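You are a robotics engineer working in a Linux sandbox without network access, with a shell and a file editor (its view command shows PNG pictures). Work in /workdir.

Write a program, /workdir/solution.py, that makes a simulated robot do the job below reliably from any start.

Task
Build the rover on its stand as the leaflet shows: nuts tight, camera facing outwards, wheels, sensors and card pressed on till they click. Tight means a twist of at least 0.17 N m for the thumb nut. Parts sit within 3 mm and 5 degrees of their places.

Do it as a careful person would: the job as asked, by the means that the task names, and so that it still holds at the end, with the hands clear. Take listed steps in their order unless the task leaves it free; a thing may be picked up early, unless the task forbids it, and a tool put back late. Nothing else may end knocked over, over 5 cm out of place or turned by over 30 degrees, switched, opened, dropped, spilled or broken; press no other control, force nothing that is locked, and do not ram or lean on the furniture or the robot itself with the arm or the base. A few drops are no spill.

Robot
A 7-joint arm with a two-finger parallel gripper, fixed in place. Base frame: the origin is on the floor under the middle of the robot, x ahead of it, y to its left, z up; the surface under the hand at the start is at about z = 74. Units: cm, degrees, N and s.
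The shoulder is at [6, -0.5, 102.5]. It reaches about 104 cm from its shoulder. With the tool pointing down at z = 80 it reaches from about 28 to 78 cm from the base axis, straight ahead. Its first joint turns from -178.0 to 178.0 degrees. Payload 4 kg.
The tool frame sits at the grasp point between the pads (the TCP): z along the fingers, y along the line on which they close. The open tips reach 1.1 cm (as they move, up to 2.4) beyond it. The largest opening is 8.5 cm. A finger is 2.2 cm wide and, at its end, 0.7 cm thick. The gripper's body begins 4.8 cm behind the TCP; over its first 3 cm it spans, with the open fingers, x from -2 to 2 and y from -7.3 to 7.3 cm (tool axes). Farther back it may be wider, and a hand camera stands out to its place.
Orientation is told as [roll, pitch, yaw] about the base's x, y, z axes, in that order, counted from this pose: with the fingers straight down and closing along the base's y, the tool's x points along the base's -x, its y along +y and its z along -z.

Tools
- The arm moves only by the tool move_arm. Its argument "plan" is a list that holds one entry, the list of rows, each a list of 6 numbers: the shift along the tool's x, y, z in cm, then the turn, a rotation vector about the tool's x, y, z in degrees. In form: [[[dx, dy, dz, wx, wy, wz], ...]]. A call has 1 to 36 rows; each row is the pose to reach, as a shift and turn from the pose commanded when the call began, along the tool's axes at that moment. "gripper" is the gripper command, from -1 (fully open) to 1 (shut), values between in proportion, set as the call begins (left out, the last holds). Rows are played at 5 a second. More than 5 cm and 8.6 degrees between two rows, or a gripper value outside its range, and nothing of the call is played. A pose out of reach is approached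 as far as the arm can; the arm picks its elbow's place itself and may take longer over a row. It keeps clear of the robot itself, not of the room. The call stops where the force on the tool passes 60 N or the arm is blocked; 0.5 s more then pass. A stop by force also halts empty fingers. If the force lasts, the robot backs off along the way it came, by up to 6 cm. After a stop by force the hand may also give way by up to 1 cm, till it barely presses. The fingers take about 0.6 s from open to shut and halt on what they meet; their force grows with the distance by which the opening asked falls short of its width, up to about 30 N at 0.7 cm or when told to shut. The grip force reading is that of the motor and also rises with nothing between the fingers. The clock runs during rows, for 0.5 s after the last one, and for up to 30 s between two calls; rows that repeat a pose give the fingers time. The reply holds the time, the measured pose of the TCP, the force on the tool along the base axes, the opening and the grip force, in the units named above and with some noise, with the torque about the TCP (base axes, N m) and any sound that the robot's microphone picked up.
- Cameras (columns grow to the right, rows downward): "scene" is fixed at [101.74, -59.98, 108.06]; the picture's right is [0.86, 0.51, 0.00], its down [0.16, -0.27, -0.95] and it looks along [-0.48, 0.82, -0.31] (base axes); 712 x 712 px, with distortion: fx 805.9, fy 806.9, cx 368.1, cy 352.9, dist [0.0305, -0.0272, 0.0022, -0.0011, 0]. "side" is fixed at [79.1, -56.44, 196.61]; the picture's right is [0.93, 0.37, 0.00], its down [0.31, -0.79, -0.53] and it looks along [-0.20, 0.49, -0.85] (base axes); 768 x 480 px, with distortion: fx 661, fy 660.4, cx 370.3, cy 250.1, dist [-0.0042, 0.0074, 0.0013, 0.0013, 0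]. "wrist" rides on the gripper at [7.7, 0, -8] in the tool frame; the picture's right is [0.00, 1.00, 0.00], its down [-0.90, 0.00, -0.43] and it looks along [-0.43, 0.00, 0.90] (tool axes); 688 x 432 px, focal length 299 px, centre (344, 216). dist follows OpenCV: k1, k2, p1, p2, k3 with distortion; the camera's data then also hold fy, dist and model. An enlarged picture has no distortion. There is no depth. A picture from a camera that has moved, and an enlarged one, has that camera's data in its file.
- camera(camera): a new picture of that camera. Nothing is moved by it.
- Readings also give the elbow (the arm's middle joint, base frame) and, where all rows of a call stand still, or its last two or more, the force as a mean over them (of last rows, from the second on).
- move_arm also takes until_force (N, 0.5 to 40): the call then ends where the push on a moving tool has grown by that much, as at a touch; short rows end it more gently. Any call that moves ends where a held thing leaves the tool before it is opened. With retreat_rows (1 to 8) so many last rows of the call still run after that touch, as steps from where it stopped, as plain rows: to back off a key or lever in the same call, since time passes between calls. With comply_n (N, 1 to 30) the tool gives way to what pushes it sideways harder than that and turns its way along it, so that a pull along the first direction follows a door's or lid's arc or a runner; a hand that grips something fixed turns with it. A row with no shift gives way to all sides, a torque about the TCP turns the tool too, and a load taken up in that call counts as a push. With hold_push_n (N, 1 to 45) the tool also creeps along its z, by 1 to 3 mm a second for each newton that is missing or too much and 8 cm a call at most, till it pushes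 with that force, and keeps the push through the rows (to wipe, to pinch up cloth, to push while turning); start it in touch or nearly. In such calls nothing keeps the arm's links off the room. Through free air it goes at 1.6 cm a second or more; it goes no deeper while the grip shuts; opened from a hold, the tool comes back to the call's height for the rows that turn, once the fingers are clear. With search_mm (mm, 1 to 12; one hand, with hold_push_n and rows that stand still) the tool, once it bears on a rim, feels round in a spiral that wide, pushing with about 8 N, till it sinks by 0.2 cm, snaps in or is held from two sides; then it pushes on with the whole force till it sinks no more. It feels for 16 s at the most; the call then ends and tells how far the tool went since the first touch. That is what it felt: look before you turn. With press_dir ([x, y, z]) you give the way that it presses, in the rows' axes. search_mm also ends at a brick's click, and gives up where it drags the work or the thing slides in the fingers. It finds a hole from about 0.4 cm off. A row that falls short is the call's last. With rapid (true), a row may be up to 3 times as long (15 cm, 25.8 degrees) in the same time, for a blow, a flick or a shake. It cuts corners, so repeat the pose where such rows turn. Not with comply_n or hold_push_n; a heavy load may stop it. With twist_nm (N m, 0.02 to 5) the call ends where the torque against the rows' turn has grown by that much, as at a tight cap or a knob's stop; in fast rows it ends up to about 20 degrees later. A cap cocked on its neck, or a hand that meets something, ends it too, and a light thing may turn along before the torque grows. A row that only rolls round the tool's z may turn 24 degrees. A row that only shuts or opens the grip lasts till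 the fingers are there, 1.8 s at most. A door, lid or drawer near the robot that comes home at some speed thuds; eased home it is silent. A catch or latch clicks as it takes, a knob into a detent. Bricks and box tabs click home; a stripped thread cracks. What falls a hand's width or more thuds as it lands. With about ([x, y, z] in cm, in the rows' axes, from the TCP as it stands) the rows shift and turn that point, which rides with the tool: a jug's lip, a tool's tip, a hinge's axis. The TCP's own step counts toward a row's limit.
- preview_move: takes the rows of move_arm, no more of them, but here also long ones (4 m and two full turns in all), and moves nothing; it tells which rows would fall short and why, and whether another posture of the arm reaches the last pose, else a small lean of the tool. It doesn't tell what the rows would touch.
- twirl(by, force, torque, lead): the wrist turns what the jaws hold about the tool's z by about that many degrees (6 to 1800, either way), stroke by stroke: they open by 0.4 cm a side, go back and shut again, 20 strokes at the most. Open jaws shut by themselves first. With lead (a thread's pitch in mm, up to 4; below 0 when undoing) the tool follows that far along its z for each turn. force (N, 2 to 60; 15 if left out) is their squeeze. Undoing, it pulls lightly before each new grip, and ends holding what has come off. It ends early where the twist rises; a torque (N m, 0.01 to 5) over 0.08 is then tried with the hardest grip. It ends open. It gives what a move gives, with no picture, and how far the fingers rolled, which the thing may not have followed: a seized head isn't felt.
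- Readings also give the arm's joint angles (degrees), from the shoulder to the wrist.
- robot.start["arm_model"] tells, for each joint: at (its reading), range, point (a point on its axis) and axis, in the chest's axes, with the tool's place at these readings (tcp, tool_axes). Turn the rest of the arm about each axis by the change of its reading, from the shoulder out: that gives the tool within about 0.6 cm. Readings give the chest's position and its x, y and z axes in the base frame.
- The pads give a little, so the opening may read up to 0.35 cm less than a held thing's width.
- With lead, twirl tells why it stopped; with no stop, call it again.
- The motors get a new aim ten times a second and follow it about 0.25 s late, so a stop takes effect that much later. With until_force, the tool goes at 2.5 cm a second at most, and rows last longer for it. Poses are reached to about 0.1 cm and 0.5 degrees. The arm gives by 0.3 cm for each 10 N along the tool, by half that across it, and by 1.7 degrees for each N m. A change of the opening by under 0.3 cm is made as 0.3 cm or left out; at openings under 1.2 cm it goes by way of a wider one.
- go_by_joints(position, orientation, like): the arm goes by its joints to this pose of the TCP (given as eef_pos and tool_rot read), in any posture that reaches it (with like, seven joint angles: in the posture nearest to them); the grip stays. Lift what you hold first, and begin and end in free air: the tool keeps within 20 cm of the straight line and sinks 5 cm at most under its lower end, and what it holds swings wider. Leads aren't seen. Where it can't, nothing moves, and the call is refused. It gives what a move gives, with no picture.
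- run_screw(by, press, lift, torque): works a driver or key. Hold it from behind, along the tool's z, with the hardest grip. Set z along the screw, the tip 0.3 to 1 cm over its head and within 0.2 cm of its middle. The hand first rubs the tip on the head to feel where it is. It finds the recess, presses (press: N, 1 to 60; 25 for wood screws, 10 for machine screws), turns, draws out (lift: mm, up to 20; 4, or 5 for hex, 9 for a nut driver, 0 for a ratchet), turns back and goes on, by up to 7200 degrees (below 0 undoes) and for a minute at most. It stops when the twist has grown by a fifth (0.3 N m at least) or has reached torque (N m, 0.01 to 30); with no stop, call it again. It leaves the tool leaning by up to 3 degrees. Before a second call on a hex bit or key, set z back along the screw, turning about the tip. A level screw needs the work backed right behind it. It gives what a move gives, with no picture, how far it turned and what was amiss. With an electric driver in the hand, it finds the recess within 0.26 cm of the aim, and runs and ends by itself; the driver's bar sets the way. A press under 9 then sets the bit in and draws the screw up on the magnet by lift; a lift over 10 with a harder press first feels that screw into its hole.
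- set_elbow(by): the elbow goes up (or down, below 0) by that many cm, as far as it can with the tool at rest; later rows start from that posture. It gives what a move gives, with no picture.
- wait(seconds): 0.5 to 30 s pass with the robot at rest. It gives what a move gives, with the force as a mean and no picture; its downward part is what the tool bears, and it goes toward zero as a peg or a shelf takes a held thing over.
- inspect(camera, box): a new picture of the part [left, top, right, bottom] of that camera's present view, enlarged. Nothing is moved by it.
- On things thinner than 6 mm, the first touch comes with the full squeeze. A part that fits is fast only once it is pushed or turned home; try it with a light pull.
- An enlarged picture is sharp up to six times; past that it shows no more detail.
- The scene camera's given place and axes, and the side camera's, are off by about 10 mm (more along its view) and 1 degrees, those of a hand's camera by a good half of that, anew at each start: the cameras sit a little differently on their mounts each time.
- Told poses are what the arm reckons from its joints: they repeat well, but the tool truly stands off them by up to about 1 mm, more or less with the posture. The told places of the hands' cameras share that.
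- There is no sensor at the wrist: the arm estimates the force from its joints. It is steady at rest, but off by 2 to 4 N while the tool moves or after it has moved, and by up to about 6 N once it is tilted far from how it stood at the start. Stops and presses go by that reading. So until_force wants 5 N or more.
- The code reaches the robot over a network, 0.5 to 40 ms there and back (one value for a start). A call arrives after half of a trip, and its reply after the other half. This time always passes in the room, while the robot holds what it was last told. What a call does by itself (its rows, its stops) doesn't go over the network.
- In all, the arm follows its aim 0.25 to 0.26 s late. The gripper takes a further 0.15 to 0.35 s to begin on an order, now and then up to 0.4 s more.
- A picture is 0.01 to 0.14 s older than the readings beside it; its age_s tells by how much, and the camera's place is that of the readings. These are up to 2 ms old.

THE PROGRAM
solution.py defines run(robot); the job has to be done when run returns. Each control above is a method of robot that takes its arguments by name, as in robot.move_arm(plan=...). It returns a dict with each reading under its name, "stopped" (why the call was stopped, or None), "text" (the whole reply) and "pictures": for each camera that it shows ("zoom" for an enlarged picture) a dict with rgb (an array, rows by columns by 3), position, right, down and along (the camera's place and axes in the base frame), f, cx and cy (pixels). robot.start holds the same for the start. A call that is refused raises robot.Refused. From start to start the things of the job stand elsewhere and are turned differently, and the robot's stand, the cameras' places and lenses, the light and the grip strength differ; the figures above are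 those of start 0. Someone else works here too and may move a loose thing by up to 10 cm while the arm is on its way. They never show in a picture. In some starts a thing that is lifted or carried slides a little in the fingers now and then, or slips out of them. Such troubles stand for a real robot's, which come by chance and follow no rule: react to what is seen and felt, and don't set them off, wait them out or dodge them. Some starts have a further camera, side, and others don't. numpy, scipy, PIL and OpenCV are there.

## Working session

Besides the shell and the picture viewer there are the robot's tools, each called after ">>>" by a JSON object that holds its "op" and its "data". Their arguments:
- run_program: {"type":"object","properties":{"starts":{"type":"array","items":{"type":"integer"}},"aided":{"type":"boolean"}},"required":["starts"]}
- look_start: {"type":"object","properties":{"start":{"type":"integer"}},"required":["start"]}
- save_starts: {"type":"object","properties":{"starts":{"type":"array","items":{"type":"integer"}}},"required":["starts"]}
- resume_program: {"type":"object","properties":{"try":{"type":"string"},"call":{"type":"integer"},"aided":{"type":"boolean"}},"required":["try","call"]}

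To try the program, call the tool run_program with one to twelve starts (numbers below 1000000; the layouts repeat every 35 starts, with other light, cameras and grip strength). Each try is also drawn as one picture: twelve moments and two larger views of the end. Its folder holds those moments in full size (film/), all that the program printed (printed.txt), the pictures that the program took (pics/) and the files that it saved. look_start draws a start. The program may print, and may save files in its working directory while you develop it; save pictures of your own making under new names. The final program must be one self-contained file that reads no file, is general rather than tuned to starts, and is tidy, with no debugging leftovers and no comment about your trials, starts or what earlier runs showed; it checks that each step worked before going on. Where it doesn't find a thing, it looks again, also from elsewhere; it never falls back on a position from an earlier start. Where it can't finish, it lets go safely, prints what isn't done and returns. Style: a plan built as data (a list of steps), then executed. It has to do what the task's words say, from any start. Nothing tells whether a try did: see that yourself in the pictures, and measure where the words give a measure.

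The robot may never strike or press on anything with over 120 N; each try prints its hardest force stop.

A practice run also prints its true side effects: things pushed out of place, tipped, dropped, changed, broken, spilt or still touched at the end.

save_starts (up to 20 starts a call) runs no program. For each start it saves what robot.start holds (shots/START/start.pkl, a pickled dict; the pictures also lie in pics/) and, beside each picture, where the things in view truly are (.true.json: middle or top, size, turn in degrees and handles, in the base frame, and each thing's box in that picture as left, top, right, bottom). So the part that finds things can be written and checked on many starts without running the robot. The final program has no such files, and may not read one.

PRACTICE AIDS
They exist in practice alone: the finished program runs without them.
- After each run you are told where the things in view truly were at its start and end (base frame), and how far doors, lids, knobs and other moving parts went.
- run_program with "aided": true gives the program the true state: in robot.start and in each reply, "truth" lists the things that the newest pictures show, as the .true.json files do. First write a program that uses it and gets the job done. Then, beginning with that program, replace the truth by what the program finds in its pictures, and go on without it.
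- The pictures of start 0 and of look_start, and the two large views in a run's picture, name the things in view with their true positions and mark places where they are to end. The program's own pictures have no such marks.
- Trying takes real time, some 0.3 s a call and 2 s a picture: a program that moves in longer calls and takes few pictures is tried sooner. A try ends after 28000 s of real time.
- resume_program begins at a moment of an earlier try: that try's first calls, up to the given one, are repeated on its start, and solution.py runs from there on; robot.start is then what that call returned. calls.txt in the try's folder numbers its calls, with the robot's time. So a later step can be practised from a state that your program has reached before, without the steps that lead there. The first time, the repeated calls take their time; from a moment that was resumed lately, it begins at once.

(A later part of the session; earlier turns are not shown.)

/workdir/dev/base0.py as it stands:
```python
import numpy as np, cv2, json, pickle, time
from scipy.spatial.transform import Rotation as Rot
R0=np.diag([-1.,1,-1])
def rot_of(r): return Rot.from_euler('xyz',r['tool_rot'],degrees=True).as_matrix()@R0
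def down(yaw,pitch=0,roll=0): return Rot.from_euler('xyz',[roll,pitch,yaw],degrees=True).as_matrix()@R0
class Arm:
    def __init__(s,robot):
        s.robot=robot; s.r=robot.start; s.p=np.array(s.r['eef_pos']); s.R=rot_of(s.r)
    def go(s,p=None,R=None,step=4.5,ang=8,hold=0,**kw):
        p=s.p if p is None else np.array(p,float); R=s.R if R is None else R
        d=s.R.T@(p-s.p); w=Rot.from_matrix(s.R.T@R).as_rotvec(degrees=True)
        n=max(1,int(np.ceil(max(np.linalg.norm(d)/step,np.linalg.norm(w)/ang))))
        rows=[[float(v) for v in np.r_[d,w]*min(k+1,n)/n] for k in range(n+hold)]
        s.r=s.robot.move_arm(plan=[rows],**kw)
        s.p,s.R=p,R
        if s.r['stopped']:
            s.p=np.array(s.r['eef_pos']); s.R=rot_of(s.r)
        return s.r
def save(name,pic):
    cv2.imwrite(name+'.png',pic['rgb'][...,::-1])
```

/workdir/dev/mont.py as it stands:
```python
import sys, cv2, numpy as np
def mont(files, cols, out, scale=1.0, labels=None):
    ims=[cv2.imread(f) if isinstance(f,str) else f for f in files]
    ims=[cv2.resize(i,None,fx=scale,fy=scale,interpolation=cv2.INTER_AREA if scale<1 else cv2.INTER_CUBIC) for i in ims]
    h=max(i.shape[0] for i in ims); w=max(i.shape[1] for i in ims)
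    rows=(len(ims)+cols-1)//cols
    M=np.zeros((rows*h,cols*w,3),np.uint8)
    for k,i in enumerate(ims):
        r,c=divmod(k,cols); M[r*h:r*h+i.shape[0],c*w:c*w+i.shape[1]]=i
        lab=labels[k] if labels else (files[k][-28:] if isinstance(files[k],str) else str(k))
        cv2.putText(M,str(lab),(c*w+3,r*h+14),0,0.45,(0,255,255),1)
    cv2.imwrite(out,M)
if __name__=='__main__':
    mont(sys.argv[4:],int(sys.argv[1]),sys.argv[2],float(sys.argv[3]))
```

View /tmp/m.png

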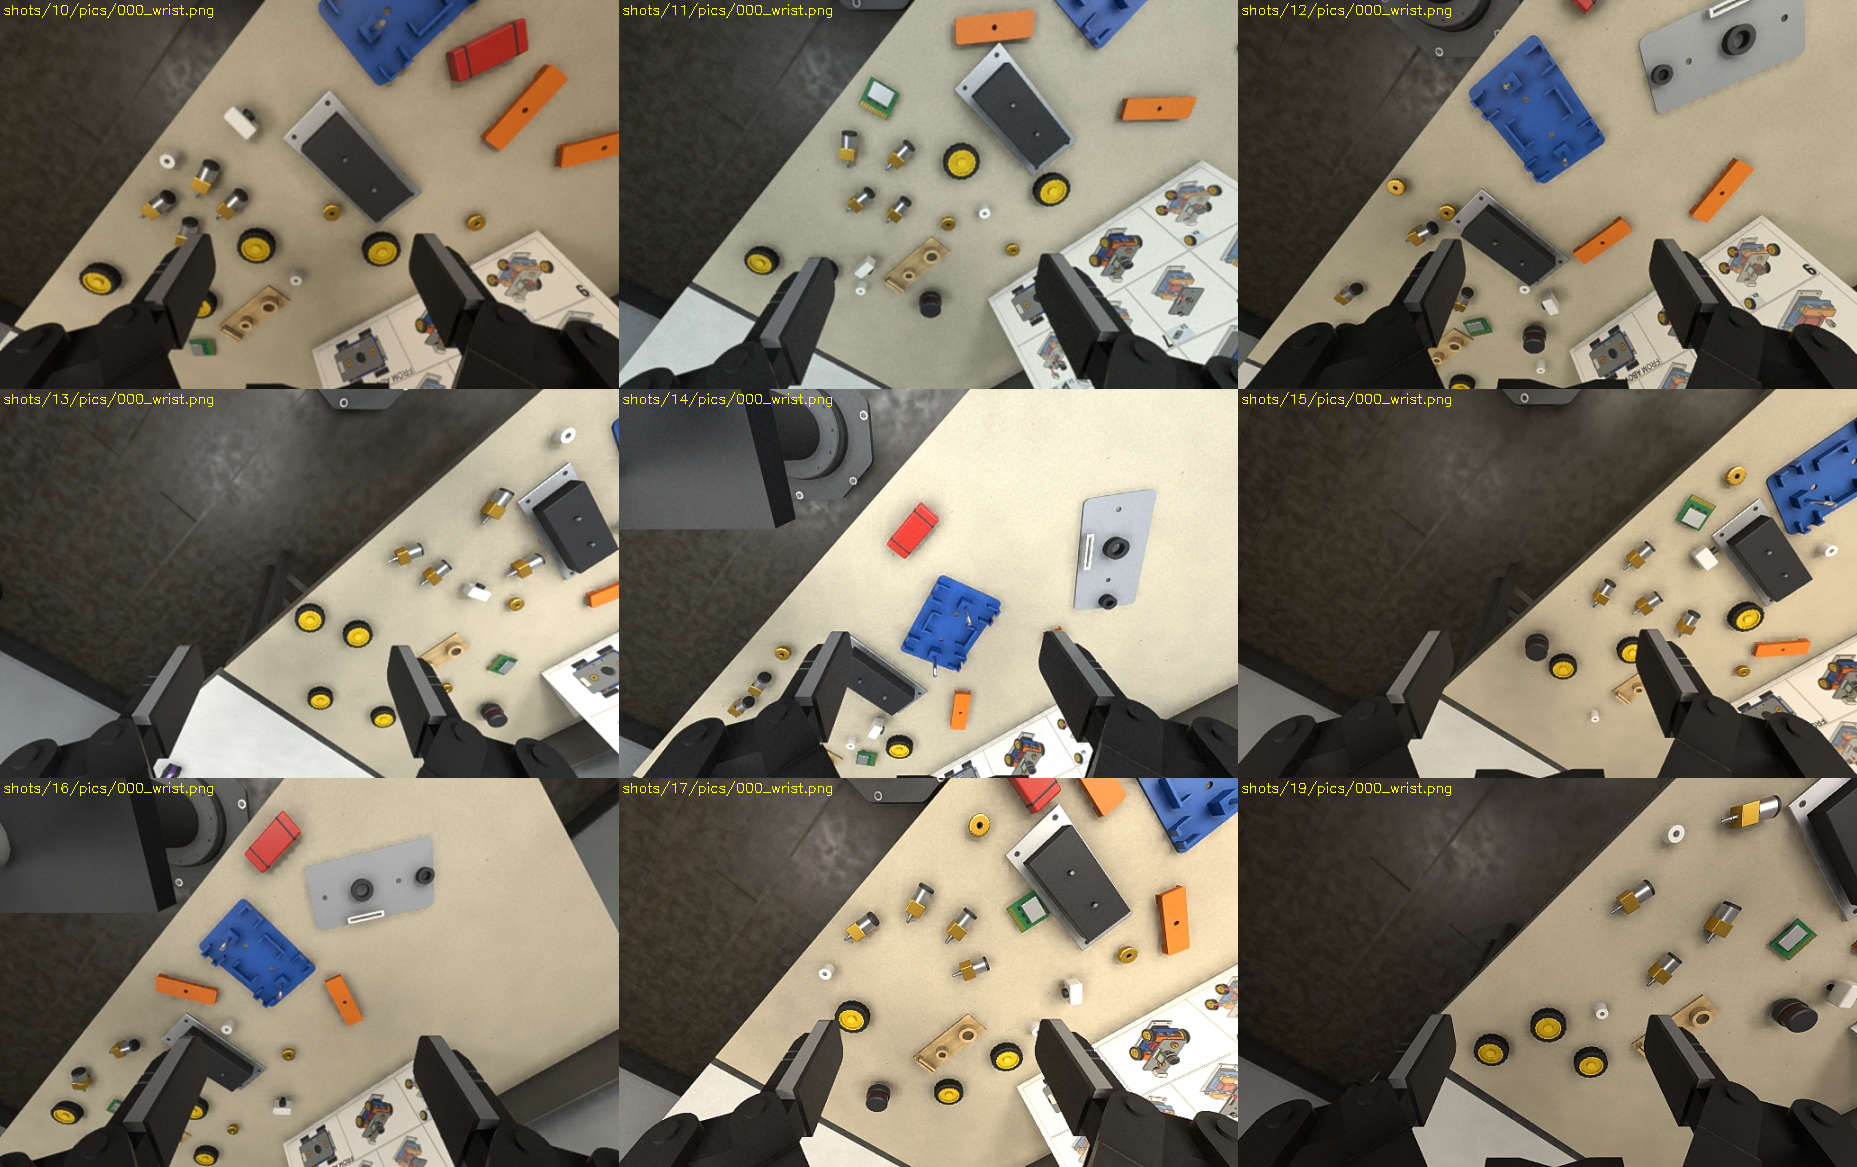

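```bash
cd /workdir; cat >> dev/base0.py <<'E'
class Kin:
    def __init__(s,start):
        m=start['arm_model']; C=np.array(start['chest axes']).T; c=np.array(start['chest position'])
        s.q0=np.array(m['at']); s.pt=np.array(m['point'])@C.T+c; s.ax=np.array(m['axis'])@C.T
        s.ax/=np.linalg.norm(s.ax,axis=1)[:,None]
        s.tcp=C@m['tcp']+c; s.R=C@np.array(m['tool_axes']).T; s.lim=np.array(m['range'])
    def fk(s,q):
        R=np.eye(3); t=np.zeros(3); pts=[]; axs=[]
        for i in range(7):
            pts.append(R@s.pt[i]+t); axs.append(R@s.ax[i])
            Ri=cv2.Rodrigues(s.ax[i]*np.radians(q[i]-s.q0[i]))[0]
            t=R@(s.pt[i]-Ri@s.pt[i])+t; R=R@Ri
        return R@s.tcp+t,R@s.R,np.array(pts),np.array(axs)
    def ik(s,p,R,q=None):
        if q is None: q=np.array([np.degrees(np.arctan2(p[1],p[0]-6)),25,0,85,0,70,0.])
        q=np.array(q,float); free=[0,1,3,4,5,6]
        for it in range(100):
            P,Rq,pts,axs=s.fk(q)
            e=np.r_[(p-P)/30,Rot.from_matrix(R@Rq.T).as_rotvec()]
            if np.linalg.norm(e)<1e-5: return q
            J=np.c_[np.cross(axs,P-pts)/30,axs].T[:,free]
            d=np.linalg.solve(J.T@J+1e-4*np.eye(6),J.T@e)
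            q[free]+=np.degrees(d)*min(1,0.4/np.abs(d).max())
        return None
E
cat dev/base0.py > solution.py; cat >> solution.py <<'E'
CAM=np.array([7.7,0,-8]); AL=np.array([-.4305,0,.9026])
def run(robot):
    a=Arm(robot); k=Kin(robot.start); log=[]
    print(np.round(k.fk([0,0,0,0,0,0,0])[2],2),np.round(k.fk([0]*7)[3],3),k.fk([0]*7)[:2])
    p=np.array([42,20,108.]); R=down(30-180,25)
    q=k.ik(p,R); print(q)
    r=robot.go_by_joints(position=list(p),orientation=[0,25,-150],like=list(q)); print(r['text'])
    a.p,a.R=p,R
    def shot(name,box=None):
        r=robot.wait(seconds=0.5)
        c=robot.inspect(camera='wrist',box=box)['pictures']['zoom'] if box else robot.camera(camera='wrist')['pictures']['wrist']
        Rt=rot_of(r)
        print(name,np.round(a.p-r['eef_pos'],2),np.round(Rot.from_matrix(a.R@Rt.T).as_rotvec(degrees=True),2),np.round(Rt.T@(c['position']-r['eef_pos']),2),np.round(Rt.T@c['along'],4),r['joint angles'],r['contact_force'])
        log.append((name,c,{k:v for k,v in r.items() if k!='pictures'}))
    shot('top')
    T={'stand':(47.5,21.5,76,26),'chassis':(31.7,33.5,75,26),'deck':(22.9,55.8,74.5,22),'battery':(14.5,30.8,75,11),'clamp':(44,45.9,74.6,13),'nut':(38.4,21.7,74.6,6),'motor':(51,3.1,75.1,9),'spacer':(60.4,5.3,74.9,6),'wheel':(60.3,17.8,74.9,10),'card':(61,27,74.3,10),'camera':(71,-13.5,76,11),'lidar':(79,9,76,13),'rest':(73,6,74.5,20)}
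    for name,(x,y,z,w) in T.items():
        th=np.degrees(np.arctan2(y,x-6)); far=np.hypot(x-6,y)>60
        d=19 if w<15 else 23
        for dy,pt in ([(0,25),(-90,5),(-160,-15),(70,-10)] if far else [(0,25),(-60,0),(-150,-15),(60,-15)]):
            R=down(th-180+dy,pt); P=np.array([x,y,z])-R@(CAM+AL*d)
            P[2]=max(P[2],83)
            if dy>0: a.go(a.p+[0,0,3],down(th-180-40,0))
            a.go(P,R,hold=2)
            c=np.array([[0,1,0],[-.9026,0,-.4305],AL])@(R.T@(np.array([x,y,z])-P)-CAM); u,v=344+299.3*c[0]/c[2],216+299.3*c[1]/c[2]
            h=299.3*w/c[2]/2
            shot(name,[int(u-h),int(max(0,v-h*.63)),int(u+h),int(v+h*.63)])
            shot(name+'_full')
        a.go(a.p+[0,0,3],down(th-180,15))
    pickle.dump(log,open('log.pkl','wb'))
E
```

```text
(no output)
```

>>> {"op": "run_program", "data": {"starts": [0], "aided": true}}

```text
start 0: the program ran to its end; ended at 346 s after 289 calls; force stops 0; side effects: none; picture: runs/005_start0/film.png
truly, at the start (base frame, cm): rover chassis middle [31.7, 33.5, 77.2], turned -69.0 degrees; gear motor middle [44.4, 9.6, 75.1], turned -52.0 degrees; gear motor middle [65.1, -4.5, 75.1], turned -32.0 degrees; gear motor middle [51.0, 3.1, 75.1], turned -41.0 degrees; gear motor middle [65.9, 9.4, 75.1], turned -65.0 degrees; battery pack middle [14.5, 30.8, 75.1], turned 135.0 degrees; motor clamp middle [56.1, 37.2, 74.6], turned -163.0 degrees; deck spacer middle [60.4, 5.3, 74.9], turned -71.0 degrees; motor clamp middle [44.0, 45.9, 74.6], turned 19.0 degrees; deck spacer middle [71.3, -21.7, 74.9], turned -93.0 degrees; rover deck middle [22.9, 55.8, 74.8], turned 170.0 degrees; rover wheel middle [60.3, 17.8, 74.9], turned -136.0 degrees; rover wheel middle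 [72.1, -0.6, 74.9], turned -45.0 degrees; rover wheel middle [87.1, 1.8, 74.9], turned -168.0 degrees; rover wheel middle [83.9, -10.7, 74.9], turned 77.0 degrees; thumb nut middle [38.4, 21.7, 74.6], turned 150.0 degrees
truly, at the end (base frame, cm): rover chassis middle [31.7, 33.5, 77.2], turned -69.0 degrees; gear motor middle [44.4, 9.6, 75.1], turned -52.0 degrees; gear motor middle [65.1, -4.5, 75.1], turned -32.0 degrees; gear motor middle [51.0, 3.1, 75.1], turned -41.0 degrees; gear motor middle [65.9, 9.4, 75.1], turned -65.0 degrees; battery pack middle [14.5, 30.8, 75.1], turned 135.0 degrees; motor clamp middle [56.1, 37.2, 74.6], turned -163.0 degrees; deck spacer middle [60.4, 5.3, 74.9], turned -71.0 degrees; motor clamp middle [44.0, 45.9, 74.6], turned 19.0 degrees; deck spacer middle [71.3, -21.7, 74.9], turned -93.0 degrees; rover deck middle [22.9, 55.8, 74.8], turned 170.0 degrees; rover wheel middle [60.3, 17.8, 74.9], turned -136.0 degrees; rover wheel middle [72.1, -0.6, 74.9], turned -45.0 degrees; rover wheel middle [87.1, 1.8, 74.9], turned -168.0 degrees; rover wheel middle [83.9, -10.7, 74.9], turned 77.0 degrees; thumb nut middle [38.4, 21.7, 74.6], turned 150.0 degrees
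.4, 50.7, 71.8, -53.6, 47.4, 27.3] [2.5, 1.1, -0.3]
lidar_full [-0.94 -5.27 -1.03] [ 1.9  -0.57  0.46] [ 7.75 -0.13 -7.99] [-4.294e-01 -8.000e-04  9.031e-01] [36.3, 57.4, 50.7, 71.8, -53.6, 47.4, 27.3] [2.5, 1.1, -0.3]
lidar [-0.09 -5.07 -0.82] [  4.87   3.34 -19.7 ] [ 7.63 -0.08 -8.02] [-4.317e-01 -7.000e-04  9.020e-01] [16.8, 77.8, 67.2, 2.5, -56.7, 97.2, -76.2] [3.2, 1.3, 0.1]
lidar_full [-0.09 -5.07 -0.81] [  4.87   3.34 -19.7 ] [ 7.63 -0.08 -8.02] [-4.318e-01 -6.000e-04  9.020e-01] [16.8, 77.8, 67.2, 2.5, -56.7, 97.2, -76.2] [3.2, 1.2, 0.1]
lidar [-0.78 -4.36 -0.88] [  4.72   3.26 -19.64] [ 7.59  0.04 -8.  ] [-0.4304  0.      0.9027] [30.1, 66.9, 67.0, 56.2, -69.9, 74.6, -110.5] [2.6, 0.8, 0.0]
lidar_full [-0.78 -4.36 -0.89] [  4.72   3.26 -19.64] [ 7.59  0.04 -7.99] [-0.4305 -0.      0.9027] [30.1, 66.9, 67.0, 56.2, -69.9, 74.6, -110.5] [2.6, 0.8, 0.0]
lidar [ 2.12 -2.15 -2.89] [-3.39 13.33 62.22] [ 7.77 -0.08 -8.03] [-0.4301 -0.0017  0.9028] [14.7, 76.0, 64.1, 2.4, -56.8, 101.5, 2.8] [1.7, 1.1, 0.6]
lidar_full [ 2.12 -2.14 -2.89] [-3.39 13.33 62.22] [ 7.78 -0.09 -8.03] [-0.4301 -0.0017  0.9028] [14.7, 76.0, 64.1, 2.4, -56.8, 101.5, 2.8] [1.7, 1.1, 0.6]
rest [  1.8  -13.75  -0.43] [-3.33 13.37 61.83] [ 7.66 -0.11 -8.06] [-0.4307 -0.0013  0.9026] [65.8, 75.1, 86.7, 74.9, -52.0, 62.2, -55.7] [2.6, 0.0, -0.1]
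rest_full [  1.8  -13.75  -0.42] [-3.33 13.37 61.83] [ 7.66 -0.11 -8.06] [-0.4305 -0.0011  0.9026] [65.8, 75.1, 86.7, 74.9, -52.0, 62.2, -55.7] [2.7, 0.1, -0.1]
rest [  4.45 -11.2   -0.79] [-3.06 13.31 61.88] [ 7.57  0.06 -8.04] [-4.307e-01  2.000e-04  9.026e-01] [46.8, 70.9, 87.6, 62.5, -67.7, 86.9, -131.0] [1.4, 1.4, 0.4]
rest_full [  4.45 -11.2   -0.79] [-3.06 13.31 61.88] [ 7.57  0.06 -8.04] [-4.307e-01  2.000e-04  9.026e-01] [46.8, 70.9, 87.6, 62.5, -67.7, 86.9, -131.0] [1.3, 1.5, 0.3]
rest [  1.68 -15.16  -0.39] [ 1.46  8.3  44.19] [ 7.69  0.13 -8.03] [-4.310e-01 -3.000e-04  9.023e-01] [61.3, 81.9, 103.8, 83.2, -83.4, 81.5, -175.1] [2.7, 2.3, -0.4]
rest_full [  1.69 -15.16  -0.38] [ 1.46  8.3  44.19] [ 7.68  0.14 -8.03] [-4.309e-01 -4.000e-04  9.023e-01] [61.3, 81.9, 103.8, 83.2, -83.4, 81.5, -175.1] [2.7, 2.2, -0.3]
rest [ 0.81 -9.06 -1.63] [5.000e-02 1.122e+01 6.375e+01] [ 7.76 -0.08 -8.04] [-0.4297 -0.0012  0.9029] [20.9, 75.9, 82.3, 2.5, -74.5, 106.8, -5.9] [1.2, 1.2, 1.4]
rest_full [ 0.82 -9.06 -1.63] [5.000e-02 1.122e+01 6.375e+01] [ 7.77 -0.08 -8.03] [-0.4299 -0.0011  0.9028] [20.9, 75.9, 82.3, 2.5, -74.5, 106.8, -5.9] [1.2, 1.2, 1.4]
```

```bash
cd /workdir; grep -v _full runs/005_start0/printed.txt | cut -c1-190 | head -70; head -30 runs/005_start0/calls.txt
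```

```text
[[ 5.9900e+00  1.0000e-02  8.9630e+01]
 [ 5.9900e+00 -5.3000e-01  1.0247e+02]
 [ 5.9900e+00 -1.1700e+00  1.2351e+02]
 [ 6.0000e+00 -5.3000e-01  1.4455e+02]
 [ 6.0000e+00  1.1000e-01  1.6538e+02]
 [ 6.0000e+00  1.3000e-01  1.7598e+02]
 [ 6.0000e+00  1.5000e-01  1.9273e+02]] [[ 0.  0.  1.]
 [ 0.  1.  0.]
 [-0. -0. -1.]
 [-0.  1. -0.]
 [-0.  0. -1.]
 [-0.  1.  0.]
 [ 0.  0. -1.]] (array([5.99606995e+00, 1.46519574e-01, 2.06929032e+02]), array([[-1.00000007e+00,  1.17698920e-04, -6.44135153e-05],
       [-1.17696685e-04, -1.00000007e+00, -3.46999000e-05],
       [-6.44176041e-05, -3.46923212e-05,  9.99999997e-01]]))
[ 28.30361174  -2.96210366   0.         108.54553798  -0.94479718
  49.43355798   2.15326798]
clock: 7.7
eef_pos: [42.0, 19.99, 107.97]
tool_rot: [0.1, 24.9, -149.8]
contact_force: [1.9, 0.6, 0.3]
ft_torque: [0.06, 0.31, -0.07]
grip_width: 8.51
finger_force: 0.2
joint angles: [27.6, -2.9, -0.8, 108.5, -0.9, 49.5, 2.3]
elbow: [4.29, -1.5, 144.5]
chest position: [-0.01, 0.01, 102.47]
chest axes: [[1.0, 0.0, 0.0], [0.0, 1.0, 0.0], [0.0, 0.0, 1.0]]
top [-0.02 -0.01  0.04] [ 0.13 -0.04 -0.16] [ 7.79 -0.06 -7.98] [-4.296e-01  1.000e-04  9.031e-01] [27.5, -2.9, -0.9, 108.5, -0.9, 49.5, 2.3] [1.9, 0.7, 0.3]
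stand [-0.06 -0.    0.  ] [ 0.05 -0.09  0.09] [ 7.76 -0.07 -7.98] [-0.4299 -0.001   0.9029] [26.8, 17.6, -0.4, 128.3, 0.0, 9.2, 0.3] [0.8, 3.8, 1.4]
stand [ 0.01  0.   -0.  ] [0.05 0.08 0.09] [ 7.69 -0.1  -8.04] [-0.4304 -0.0012  0.9026] [38.6, 32.8, 20.8, 94.4, -13.5, 55.3, -45.8] [1.9, 2.4, -1.5]
stand [-0.02  0.04 -0.  ] [ 0.17 -0.11 -0.11] [ 7.6   0.04 -8.01] [-4.313e-01 -1.000e-04  9.022e-01] [44.1, 24.0, 36.7, 119.1, -42.4, 38.4, -100.4] [2.6, -0.4, -0.4]
stand [-0.01  0.04  0.02] [0.11 0.19 0.24] [ 7.79  0.05 -8.05] [-4.291e-01 -1.000e-04  9.033e-01] [37.1, 41.6, -4.3, 79.8, 14.7, 69.7, 40.1] [3.2, -0.9, 1.2]
chassis [ 0.01  0.05 -0.05] [ 0.16 -0.12  0.01] [ 7.8  -0.04 -7.97] [-4.293e-01 -1.000e-04  9.031e-01] [51.2, 14.7, -1.1, 136.5, 2.3, 4.0, -2.0] [4.3, 3.5, -2.4]
chassis [ 0.    0.02 -0.06] [-0.13 -0.19  0.01] [ 7.72 -0.11 -8.02] [-4.291e-01  2.000e-04  9.032e-01] [66.1, 29.0, 23.5, 104.1, -14.8, 50.0, -43.1] [1.9, -0.2, -0.8]
chassis [0.04 0.02 0.02] [-0.    0.   -0.09] [ 7.57 -0.06 -8.03] [-4.308e-01 -6.000e-04  9.024e-01] [68.1, 20.3, 35.8, 127.7, -44.8, 33.2, -94.9] [2.4, -0.6, -1.5]
chassis [ 0.03 -0.03 -0.05] [-0.    0.    0.21] [ 7.78  0.11 -8.03] [-4.301e-01 -8.000e-04  9.028e-01] [64.5, 37.4, -2.0, 90.3, 13.4, 63.5, 38.9] [1.5, 0.0, 0.1]
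deck [ 0.02  0.04 -0.07] [-0.12 -0.06  0.21] [ 7.81  0.03 -7.95] [-4.305e-01  1.000e-04  9.026e-01] [72.8, 30.2, -0.3, 108.9, 0.2, 15.8, -0.2] [2.1, 1.3, -2.0]
deck [ 0.01  0.03 -0.09] [-0.15 -0.24 -0.15] [ 7.78 -0.08 -8.04] [-4.298e-01 -5.000e-04  9.029e-01] [80.8, 47.6, 20.1, 68.0, -16.2, 67.1, -47.2] [-0.2, 1.2, -1.5]
deck [-0.01  0.02 -0.02] [0.   0.   0.05] [ 7.58 -0.06 -8.  ] [-4.310e-01 -6.000e-04  9.023e-01] [86.8, 37.3, 34.1, 98.5, -43.9, 46.2, -107.0] [3.8, 1.9, -1.1]
deck [0.05 0.   0.01] [ 0.07  0.07 -0.05] [ 7.71  0.12 -8.04] [-4.308e-01 -6.000e-04  9.026e-01] [82.1, 58.5, -3.4, 47.1, 14.3, 84.8, 46.5] [0.6, 0.9, 0.6]
battery [-1.   -5.54 -1.04] [ 1.78 -0.69  0.29] [ 7.8   0.   -7.97] [-4.289e-01 -5.000e-04  9.034e-01] [76.1, 16.6, 0.7, 145.0, -0.8, -4.7, -0.4] [3.3, 1.3, -2.0]
battery [-0.96 -5.54 -0.94] [ 1.43 -0.35  0.06] [ 7.78 -0.09 -8.01] [-4.303e-01 -4.000e-04  9.026e-01] [95.2, 27.7, 28.2, 115.0, -18.5, 43.2, -41.3] [1.4, 0.4, 1.6]
battery [-0.97 -5.57 -1.01] [ 1.72 -0.66  0.3 ] [ 7.58 -0.11 -8.01] [-4.307e-01 -2.000e-04  9.025e-01] [96.5, 22.5, 40.8, 132.0, -51.9, 32.1, -89.7] [2.2, -1.0, -0.8]
battery [-0.98 -5.6  -0.93] [ 1.86 -0.46  0.43] [ 7.72  0.1  -8.02] [-4.303e-01  1.000e-04  9.027e-01] [88.8, 34.1, 2.4, 102.6, 11.3, 55.9, 40.4] [2.6, 2.2, 0.1]
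clamp [-1.04 -5.38 -0.33] [ 1.81 -0.31  0.09] [ 7.83 -0.03 -7.96] [-4.293e-01 -7.000e-04  9.031e-01] [61.6, 40.4, 12.1, 96.7, -15.7, 20.8, 10.1] [1.5, 3.0, -1.7]
clamp [-1.02 -5.37 -0.26] [ 1.86 -0.42 -0.02] [ 7.71 -0.12 -8.01] [-0.4303 -0.0014  0.9027] [64.4, 60.0, 32.6, 51.1, -27.6, 76.8, -48.6] [1.4, 0.5, 1.6]
clamp [-1.04 -5.37 -0.31] [ 1.72 -0.59  0.41] [ 7.57 -0.03 -7.99] [-4.307e-01  1.000e-04  9.025e-01] [71.5, 52.1, 45.6, 80.4, -52.6, 58.2, -113.2] [1.4, 2.8, -1.9]
clamp [-1.14 -5.43 -0.16] [ 1.84 -0.65  0.43] [ 7.76  0.08 -8.06] [-4.294e-01  1.000e-04  9.032e-01] [62.1, 74.2, 15.5, 17.3, -2.4, 100.1, 53.5] [1.8, 1.0, 1.9]
nut [-0.9  -5.44 -1.14] [ 1.56 -0.52  0.27] [ 7.81 -0.04 -7.98] [-4.298e-01 -6.000e-04  9.029e-01] [51.9, 21.4, 11.0, 136.6, -24.8, -1.1, 16.2] [2.2, 3.6, -1.4]
nut [-0.99 -5.45 -1.02] [ 1.7  -0.62  0.42] [ 7.7  -0.13 -8.02] [-4.296e-01 -6.000e-04  9.030e-01] [71.1, 38.9, 49.2, 105.3, -34.4, 53.8, -33.0] [2.2, 1.0, -1.4]
nut [-0.96 -5.45 -1.08] [ 1.92 -0.4   0.13] [ 7.59  0.02 -8.  ] [-4.313e-01 -8.000e-04  9.022e-01] [77.2, 36.7, 64.5, 124.7, -64.3, 46.9, -87.0] [1.9, 2.2, -1.8]
nut [-0.99 -5.46 -0.92] [ 1.75 -0.66  0.23] [ 7.8   0.04 -8.06] [-4.301e-01  5.000e-04  9.028e-01] [62.8, 41.4, 21.7, 91.2, -2.4, 61.2, 50.3] [2.1, -0.9, -0.7]
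motor [-0.87 -5.4  -1.52] [ 1.77 -0.58  0.53] [ 7.73 -0.12 -7.97] [-4.308e-01 -7.000e-04  9.024e-01] [32.3, 23.6, 21.6, 130.4, -33.6, 4.6, 22.7] [2.2, 2.4, -1.3]
motor [-0.83 -5.41 -1.51] [ 1.69 -0.55  0.15] [ 7.63 -0.12 -8.  ] [-4.300e-01 -4.000e-04  9.029e-01] [44.8, 44.0, 56.2, 98.4, -39.3, 60.6, -31.8] [0.9, 2.3, -1.5]
motor [-0.89 -5.35 -1.54] [ 1.67 -0.57  0.21] [ 7.56  0.09 -7.99] [-4.305e-01 -1.000e-04  9.026e-01] [51.8, 43.7, 72.4, 118.6, -67.0, 56.0, -89.6] [2.3, 1.9, -2.4]
motor [-0.9  -5.38 -1.41] [ 1.96 -0.54  0.43] [ 7.82  0.01 -8.05] [-0.429  -0.0012  0.9033] [36.6, 45.4, 28.7, 82.9, -7.5, 66.7, 53.4] [2.0, 0.3, 0.8]
spacer [-0.88 -5.32 -1.33] [ 1.7  -0.53  0.32] [ 7.75 -0.14 -8.01] [-4.304e-01 -9.000e-04  9.026e-01] [33.0, 33.0, 26.8, 113.5, -38.8, 15.2, 28.3] [1.5, 2.0, -3.2]
spacer [-0.84 -5.35 -1.28] [ 1.93 -0.47  0.08] [ 7.63 -0.13 -8.05] [-0.43    0.      0.9028] [37.7, 53.8, 54.0, 76.7, -41.5, 70.8, -36.5] [2.3, -0.4, -0.8]
spacer [-0.87 -5.31 -1.39] [ 1.84 -0.41  0.39] [ 7.6   0.09 -8.  ] [-4.314e-01 -8.000e-04  9.021e-01] [45.0, 51.3, 67.3, 100.3, -66.5, 61.6, -99.5] [4.5, 2.8, -1.6]
spacer [-0.9  -5.29 -1.24] [ 1.94 -0.57  0.48] [ 7.8  -0.01 -8.06] [-4.296e-01  1.000e-04  9.030e-01] [31.3, 57.3, 29.2, 57.3, -10.7, 79.8, 55.7] [1.8, 0.6, -0.9]
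wheel [-0.93 -5.26 -1.06] [ 1.7  -0.81  0.47] [ 7.77 -0.09 -8.01] [-4.298e-01 -2.000e-04  9.029e-01] [44.5, 37.0, 28.7, 106.3, -39.2, 20.4, 28.2] [2.1, 2.3, 0.1]
wheel [-0.93 -5.3  -0.95] [ 1.72 -0.33  0.26] [ 7.69 -0.1  -8.03] [-4.306e-01 -8.000e-04  9.025e-01] [45.2, 57.1, 51.1, 66.9, -41.0, 74.5, -39.7] [2.8, 1.3, 0.0]
wheel [-0.95 -5.35 -1.05] [ 1.85 -0.48  0.27] [ 7.57  0.05 -7.97] [-4.303e-01 -2.000e-04  9.026e-01] [53.1, 53.8, 64.3, 92.0, -65.2, 63.6, -103.7] [2.6, 1.2, -2.1]
wheel [-0.98 -5.34 -0.83] [ 1.64 -0.45  0.38] [ 7.8   0.05 -8.05] [-0.4303 -0.0013  0.9026] [40.2, 63.1, 29.5, 44.4, -12.6, 86.5, 56.2] [0.1, 1.3, 0.2]
card [-1.   -5.31 -0.73] [ 1.88 -0.52  0.11] [ 7.79 -0.05 -8.  ] [-0.4296 -0.0011  0.903 ] [52.9, 43.3, 33.6, 96.9, -44.7, 27.0, 31.8] [2.1, 1.5, -0.1]
card [-1.05 -5.28 -0.65] [ 1.87 -0.64  0.49] [ 7.62 -0.06 -8.01] [-4.305e-01  2.000e-04  9.027e-01] [52.7, 67.2, 61.9, 50.8, -48.2, 84.3, -74.3] [0.6, 1.7, -1.1]
card [-1.01 -5.26 -0.69] [ 1.62 -0.48  0.24] [ 7.58  0.04 -8.  ] [-4.302e-01 -5.000e-04  9.028e-01] [60.1, 60.6, 68.1, 83.2, -68.9, 67.4, -117.4] [2.8, 2.7, -1.9]
card [-1.03 -5.25 -0.64] [ 1.74 -0.31  0.24] [ 7.79  0.08 -8.03] [-4.293e-01 -6.000e-04  9.033e-01] [45.7, 66.1, 35.1, 38.6, -21.2, 85.7, 70.2] [2.4, 0.7, 1.4]
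camera [-0.82 -5.31 -1.8 ] [ 1.72 -0.65  0.21] [ 7.73 -0.1  -7.99] [-4.308e-01 -8.000e-04  9.024e-01] [24.0, 46.6, 48.8, 93.5, -54.8, 36.4, 36.3] [3.4, 1.8, -0.4]
1 7.7 s go_by_joints
2 8.7 s wait
3 8.8 s camera
4 10.7 s move_arm
5 11.7 s wait
6 11.8 s inspect
7 12.8 s wait
8 12.8 s camera
9 15.6 s move_arm
10 16.6 s wait
11 16.6 s inspect
12 17.7 s wait
13 17.7 s camera
14 21.1 s move_arm
15 22.1 s wait
16 22.1 s inspect
17 23.2 s wait
18 23.2 s camera
19 26.6 s move_arm
20 30.1 s move_arm
21 31.1 s wait
22 31.1 s inspect
23 32.2 s wait
24 32.2 s camera
25 34.7 s move_arm
26 36.6 s move_arm
27 37.6 s wait
28 37.7 s inspect
29 38.7 s wait
30 38.8 s camera
```

```bash
cd /workdir; python3 -c "
import sys,pickle; sys.path.insert(0,'dev')
from mont import *
L=pickle.load(open('runs/005_start0/log.pkl','rb'))
def g(ns): return [(i,l) for i,l in enumerate(L) if l[0] in ns]
for out,ns in (('m',['stand','chassis','deck']),('m2',['battery','clamp','nut','motor']),('m3',['spacer','wheel','card','camera'])):
  s=g(ns); mont([l[1]['rgb'][...,::-1].copy() for i,l in s],3 if out=='m' else 4,f'/tmp/{out}.png',1 if out=='m' else .7,labels=[i for i,l in s])
"
```

```text
(no output)
```

View /tmp/m.png

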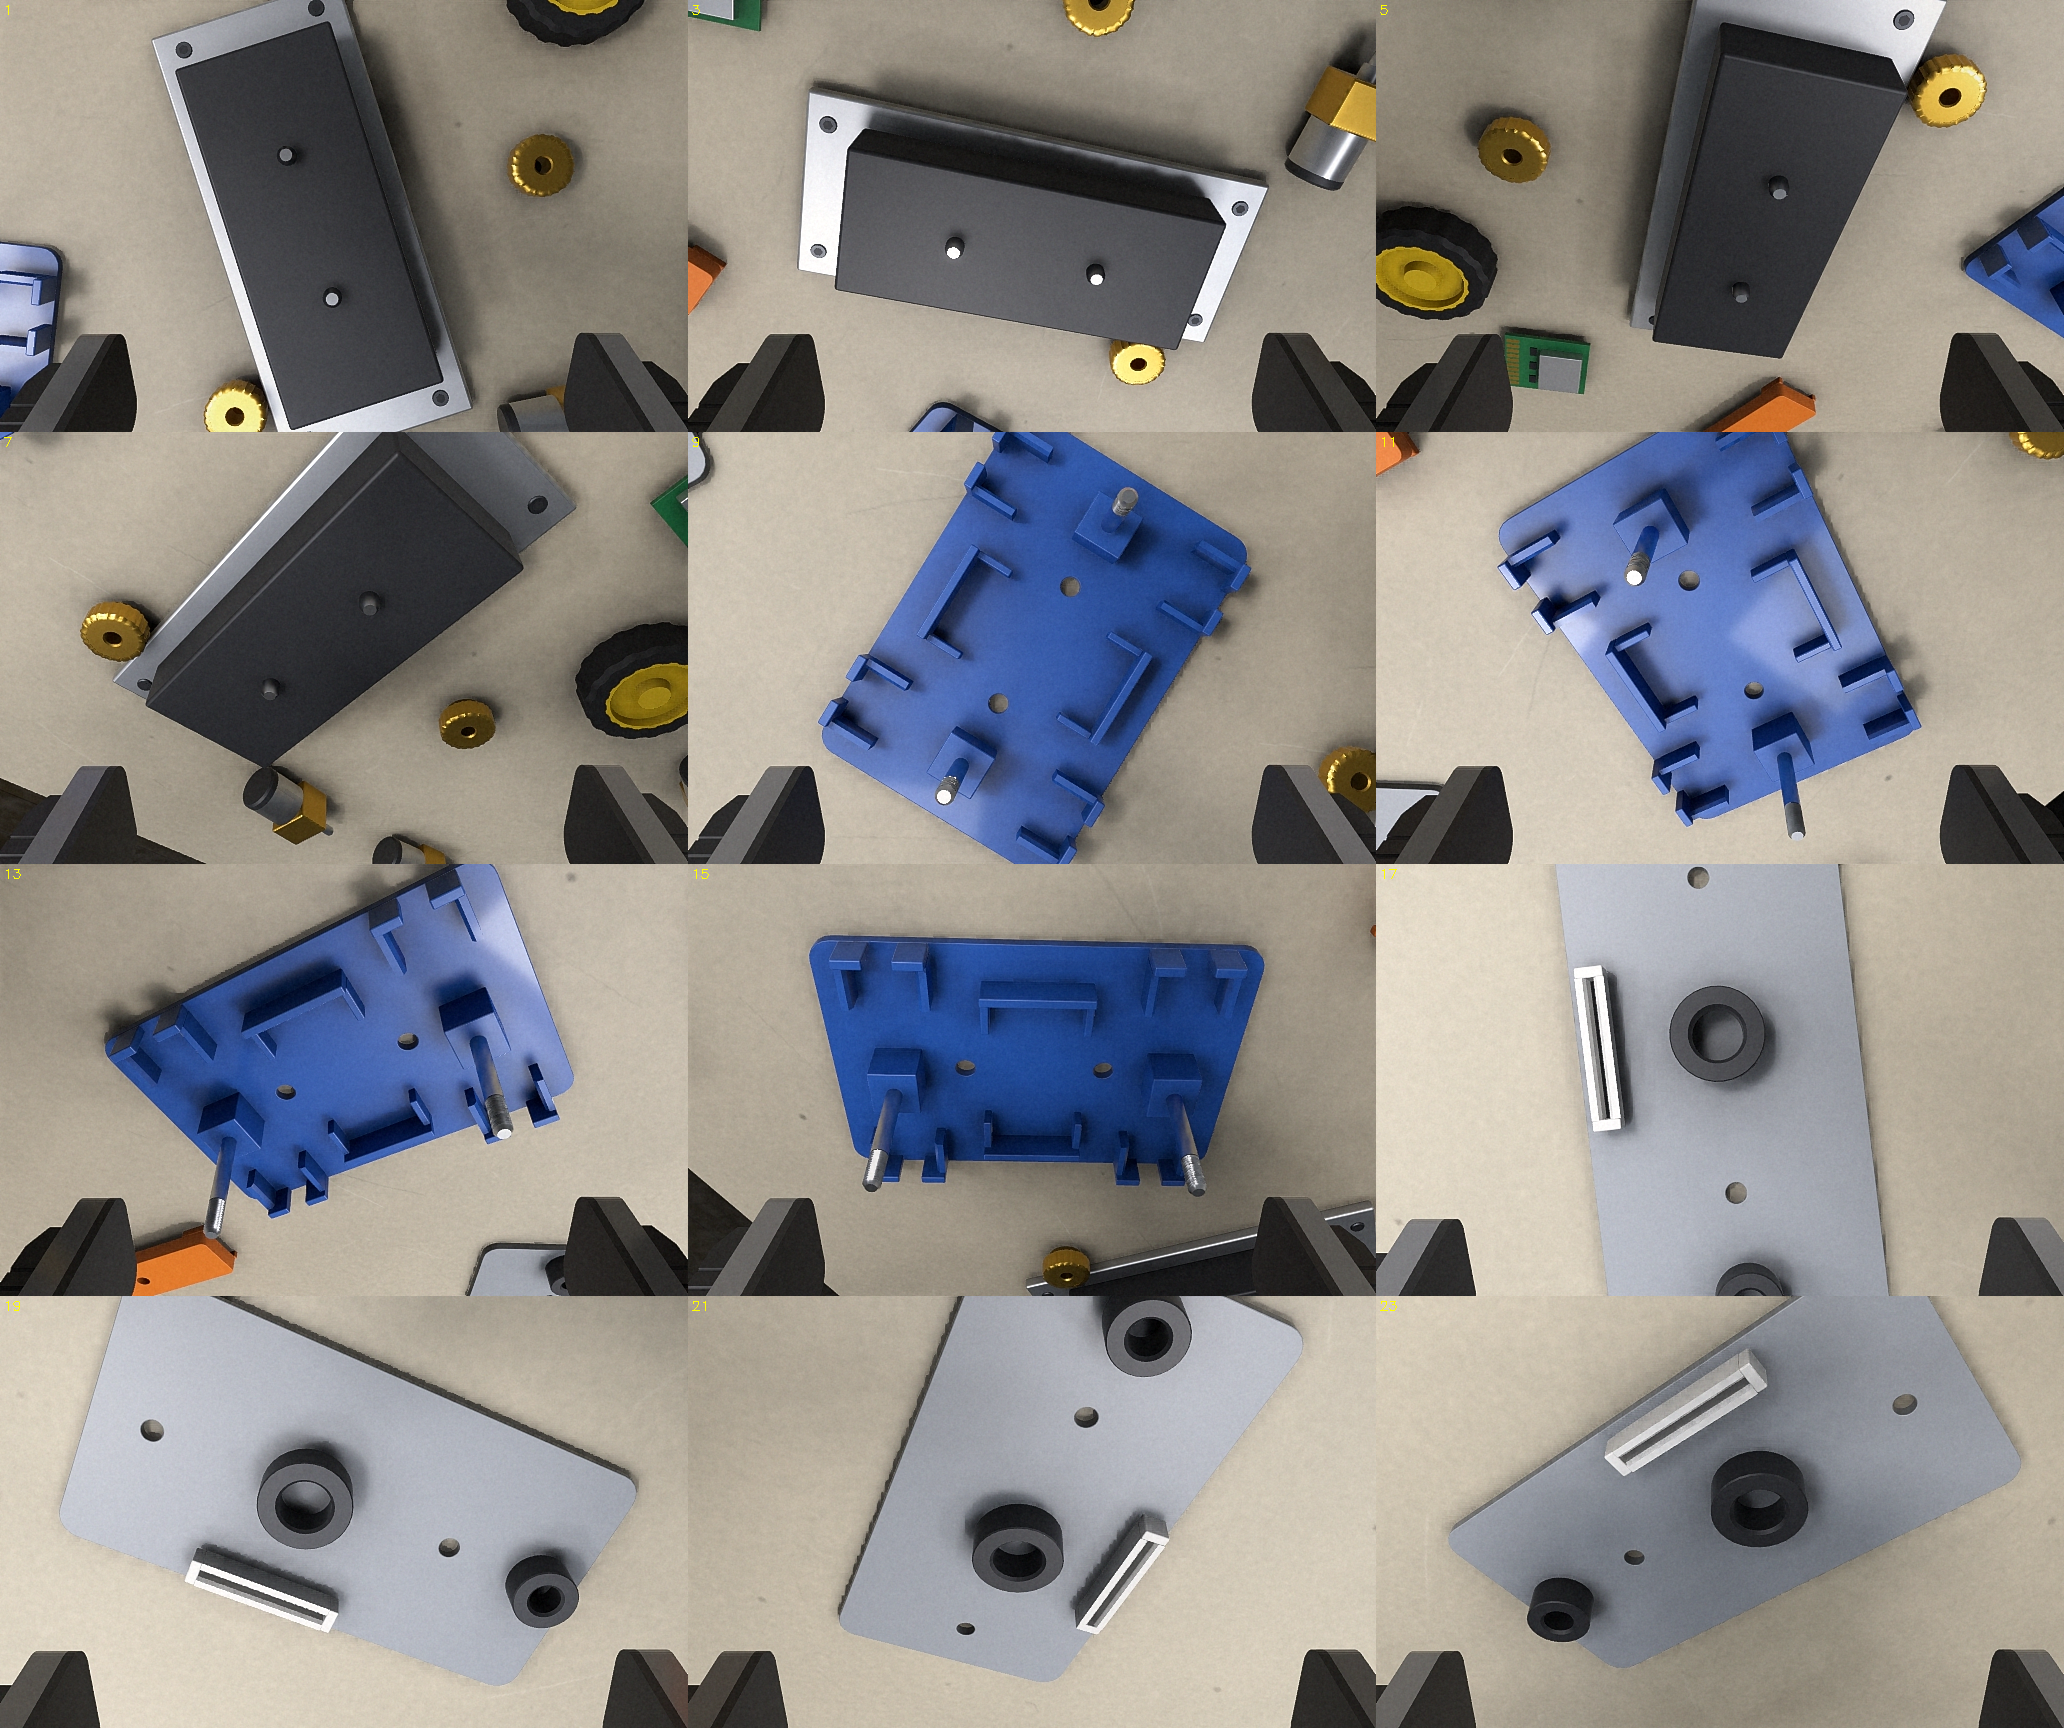

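```bash
cd /workdir; python3 - <<'E'
s=open('dev/base0.py').read()
s=s.replace("""        if s.r['stopped']:
""","""        if s.r['stopped'] or np.linalg.norm(p-s.r['eef_pos'])>0.4 or Rot.from_matrix(R.T@rot_of(s.r)).magnitude()>0.02:
            print('SHORT',s.r['text'])
""")
open('dev/base0.py','w').write(s)
E
cat dev/base0.py > solution.py; cat >> solution.py <<'E'
CAM=np.array([7.7,0,-8]); AL=np.array([-.4305,0,.9026])
def run(robot):
    a=Arm(robot); k=Kin(robot.start); log=[]
    def home(p,o):
        p=np.array(p,float); R=down(o[2],o[1],o[0]); q=k.ik(p,R)
        r=robot.go_by_joints(position=list(p),orientation=o,like=list(q)); a.p,a.R=p,R
    home([42,20,108.],[0,25,-150])
    def shot(name,box=None,cam='wrist'):
        r=robot.wait(seconds=0.5)
        c=robot.inspect(camera=cam,box=box)['pictures']['zoom'] if box else robot.camera(camera=cam)['pictures'][cam]
        print(name,np.round(a.p-r['eef_pos'],2),r['joint angles'],r['grip_width'])
        log.append((name,c,{k:v for k,v in r.items() if k!='pictures'}))
    T={'battery':(14.5,30.8,75,13),'clamp':(44,45.9,74.6,15),'nut':(38.4,21.7,74.6,7),'motor':(51,3.1,75.1,10),'spacer':(60.4,5.3,74.9,7),'wheel':(60.3,17.8,74.9,11),'card':(61,26.5,74.3,11),'camera':(71,-13.5,76,12),'lidar':(79,9,76,13),'rest':(73,6,74.5,22)}
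    for name,(x,y,z,w) in T.items():
        th=np.degrees(np.arctan2(y,x-6)); far=np.hypot(x-6,y)>60
        d=17
        for dy,pt in ([(0,25),(-90,-10),(-160,-20),(70,-10),(0,55)] if far else [(0,15 if name=='battery' else 25),(-70,-10),(-150,-30),(70,-20)]):
            R=down(th-180+dy,pt); P=np.array([x,y,z])-R@(CAM+AL*d)
            P[2]=max(P[2],81)
            if dy>0: a.go(a.p+[0,0,3],down(th-180-40,10))
            a.go(P,R,hold=2)
            c=np.array([[0,1,0],[-.9026,0,-.4305],AL])@(a.R.T@(np.array([x,y,z])-a.p)-CAM); u,v=344+299.3*c[0]/c[2],216+299.3*c[1]/c[2]
            h=299.3*w/c[2]/2
            shot(name,[int(u-h),int(max(0,v-h*.63)),int(u+h),int(v+h*.63)])
        a.go(a.p+[0,0,6],down(th-180,15),hold=2)
    home([58,-22,96.],[0,0,-150])
    sc=robot.start['pictures']['scene']
    def sbox(P,w):
        c=np.array([sc['right'],sc['down'],sc['along']])@(P-sc['position']); u,v=sc['cx']+sc['f']*c[0]/c[2],sc['cy']+sc['f']*c[1]/c[2]; h=sc['f']*w/c[2]/2
        return [int(max(0,u-h)),int(max(0,v-h)),int(u+h),int(v+h)]
    a.go([66,-10,90],down(-55-180))
    for yaw,g in [(-235,-1),(-235,-.3),(-235,.4),(-235,1),(-145,1),(-145,-1),(-55,-1)]:
        a.go(None,down(yaw),gripper=g,hold=5)
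        shot('hand',sbox(a.p+[0,0,9],26),'scene')
    home([45,-25,110.],[0,25,-210])
    a.go([22,42,95],down(-110,10))
    for g in (-1,-.7,-.4,-.1,.2,.5,.8,1):
        a.go(gripper=g,hold=6); shot('fingers')
    home([40,20,118.],[0,25,-150]); shot('top')
    a.go([50,30,118.],down(-145,45),hold=2); shot('top')
    a.go([60,0,118.],down(-180,25),hold=2); shot('top')
    a.go([30,50,118.],down(-120,25),hold=2); shot('top')
    pickle.dump(log,open('log.pkl','wb'))
E
```

```text
(no output)
```

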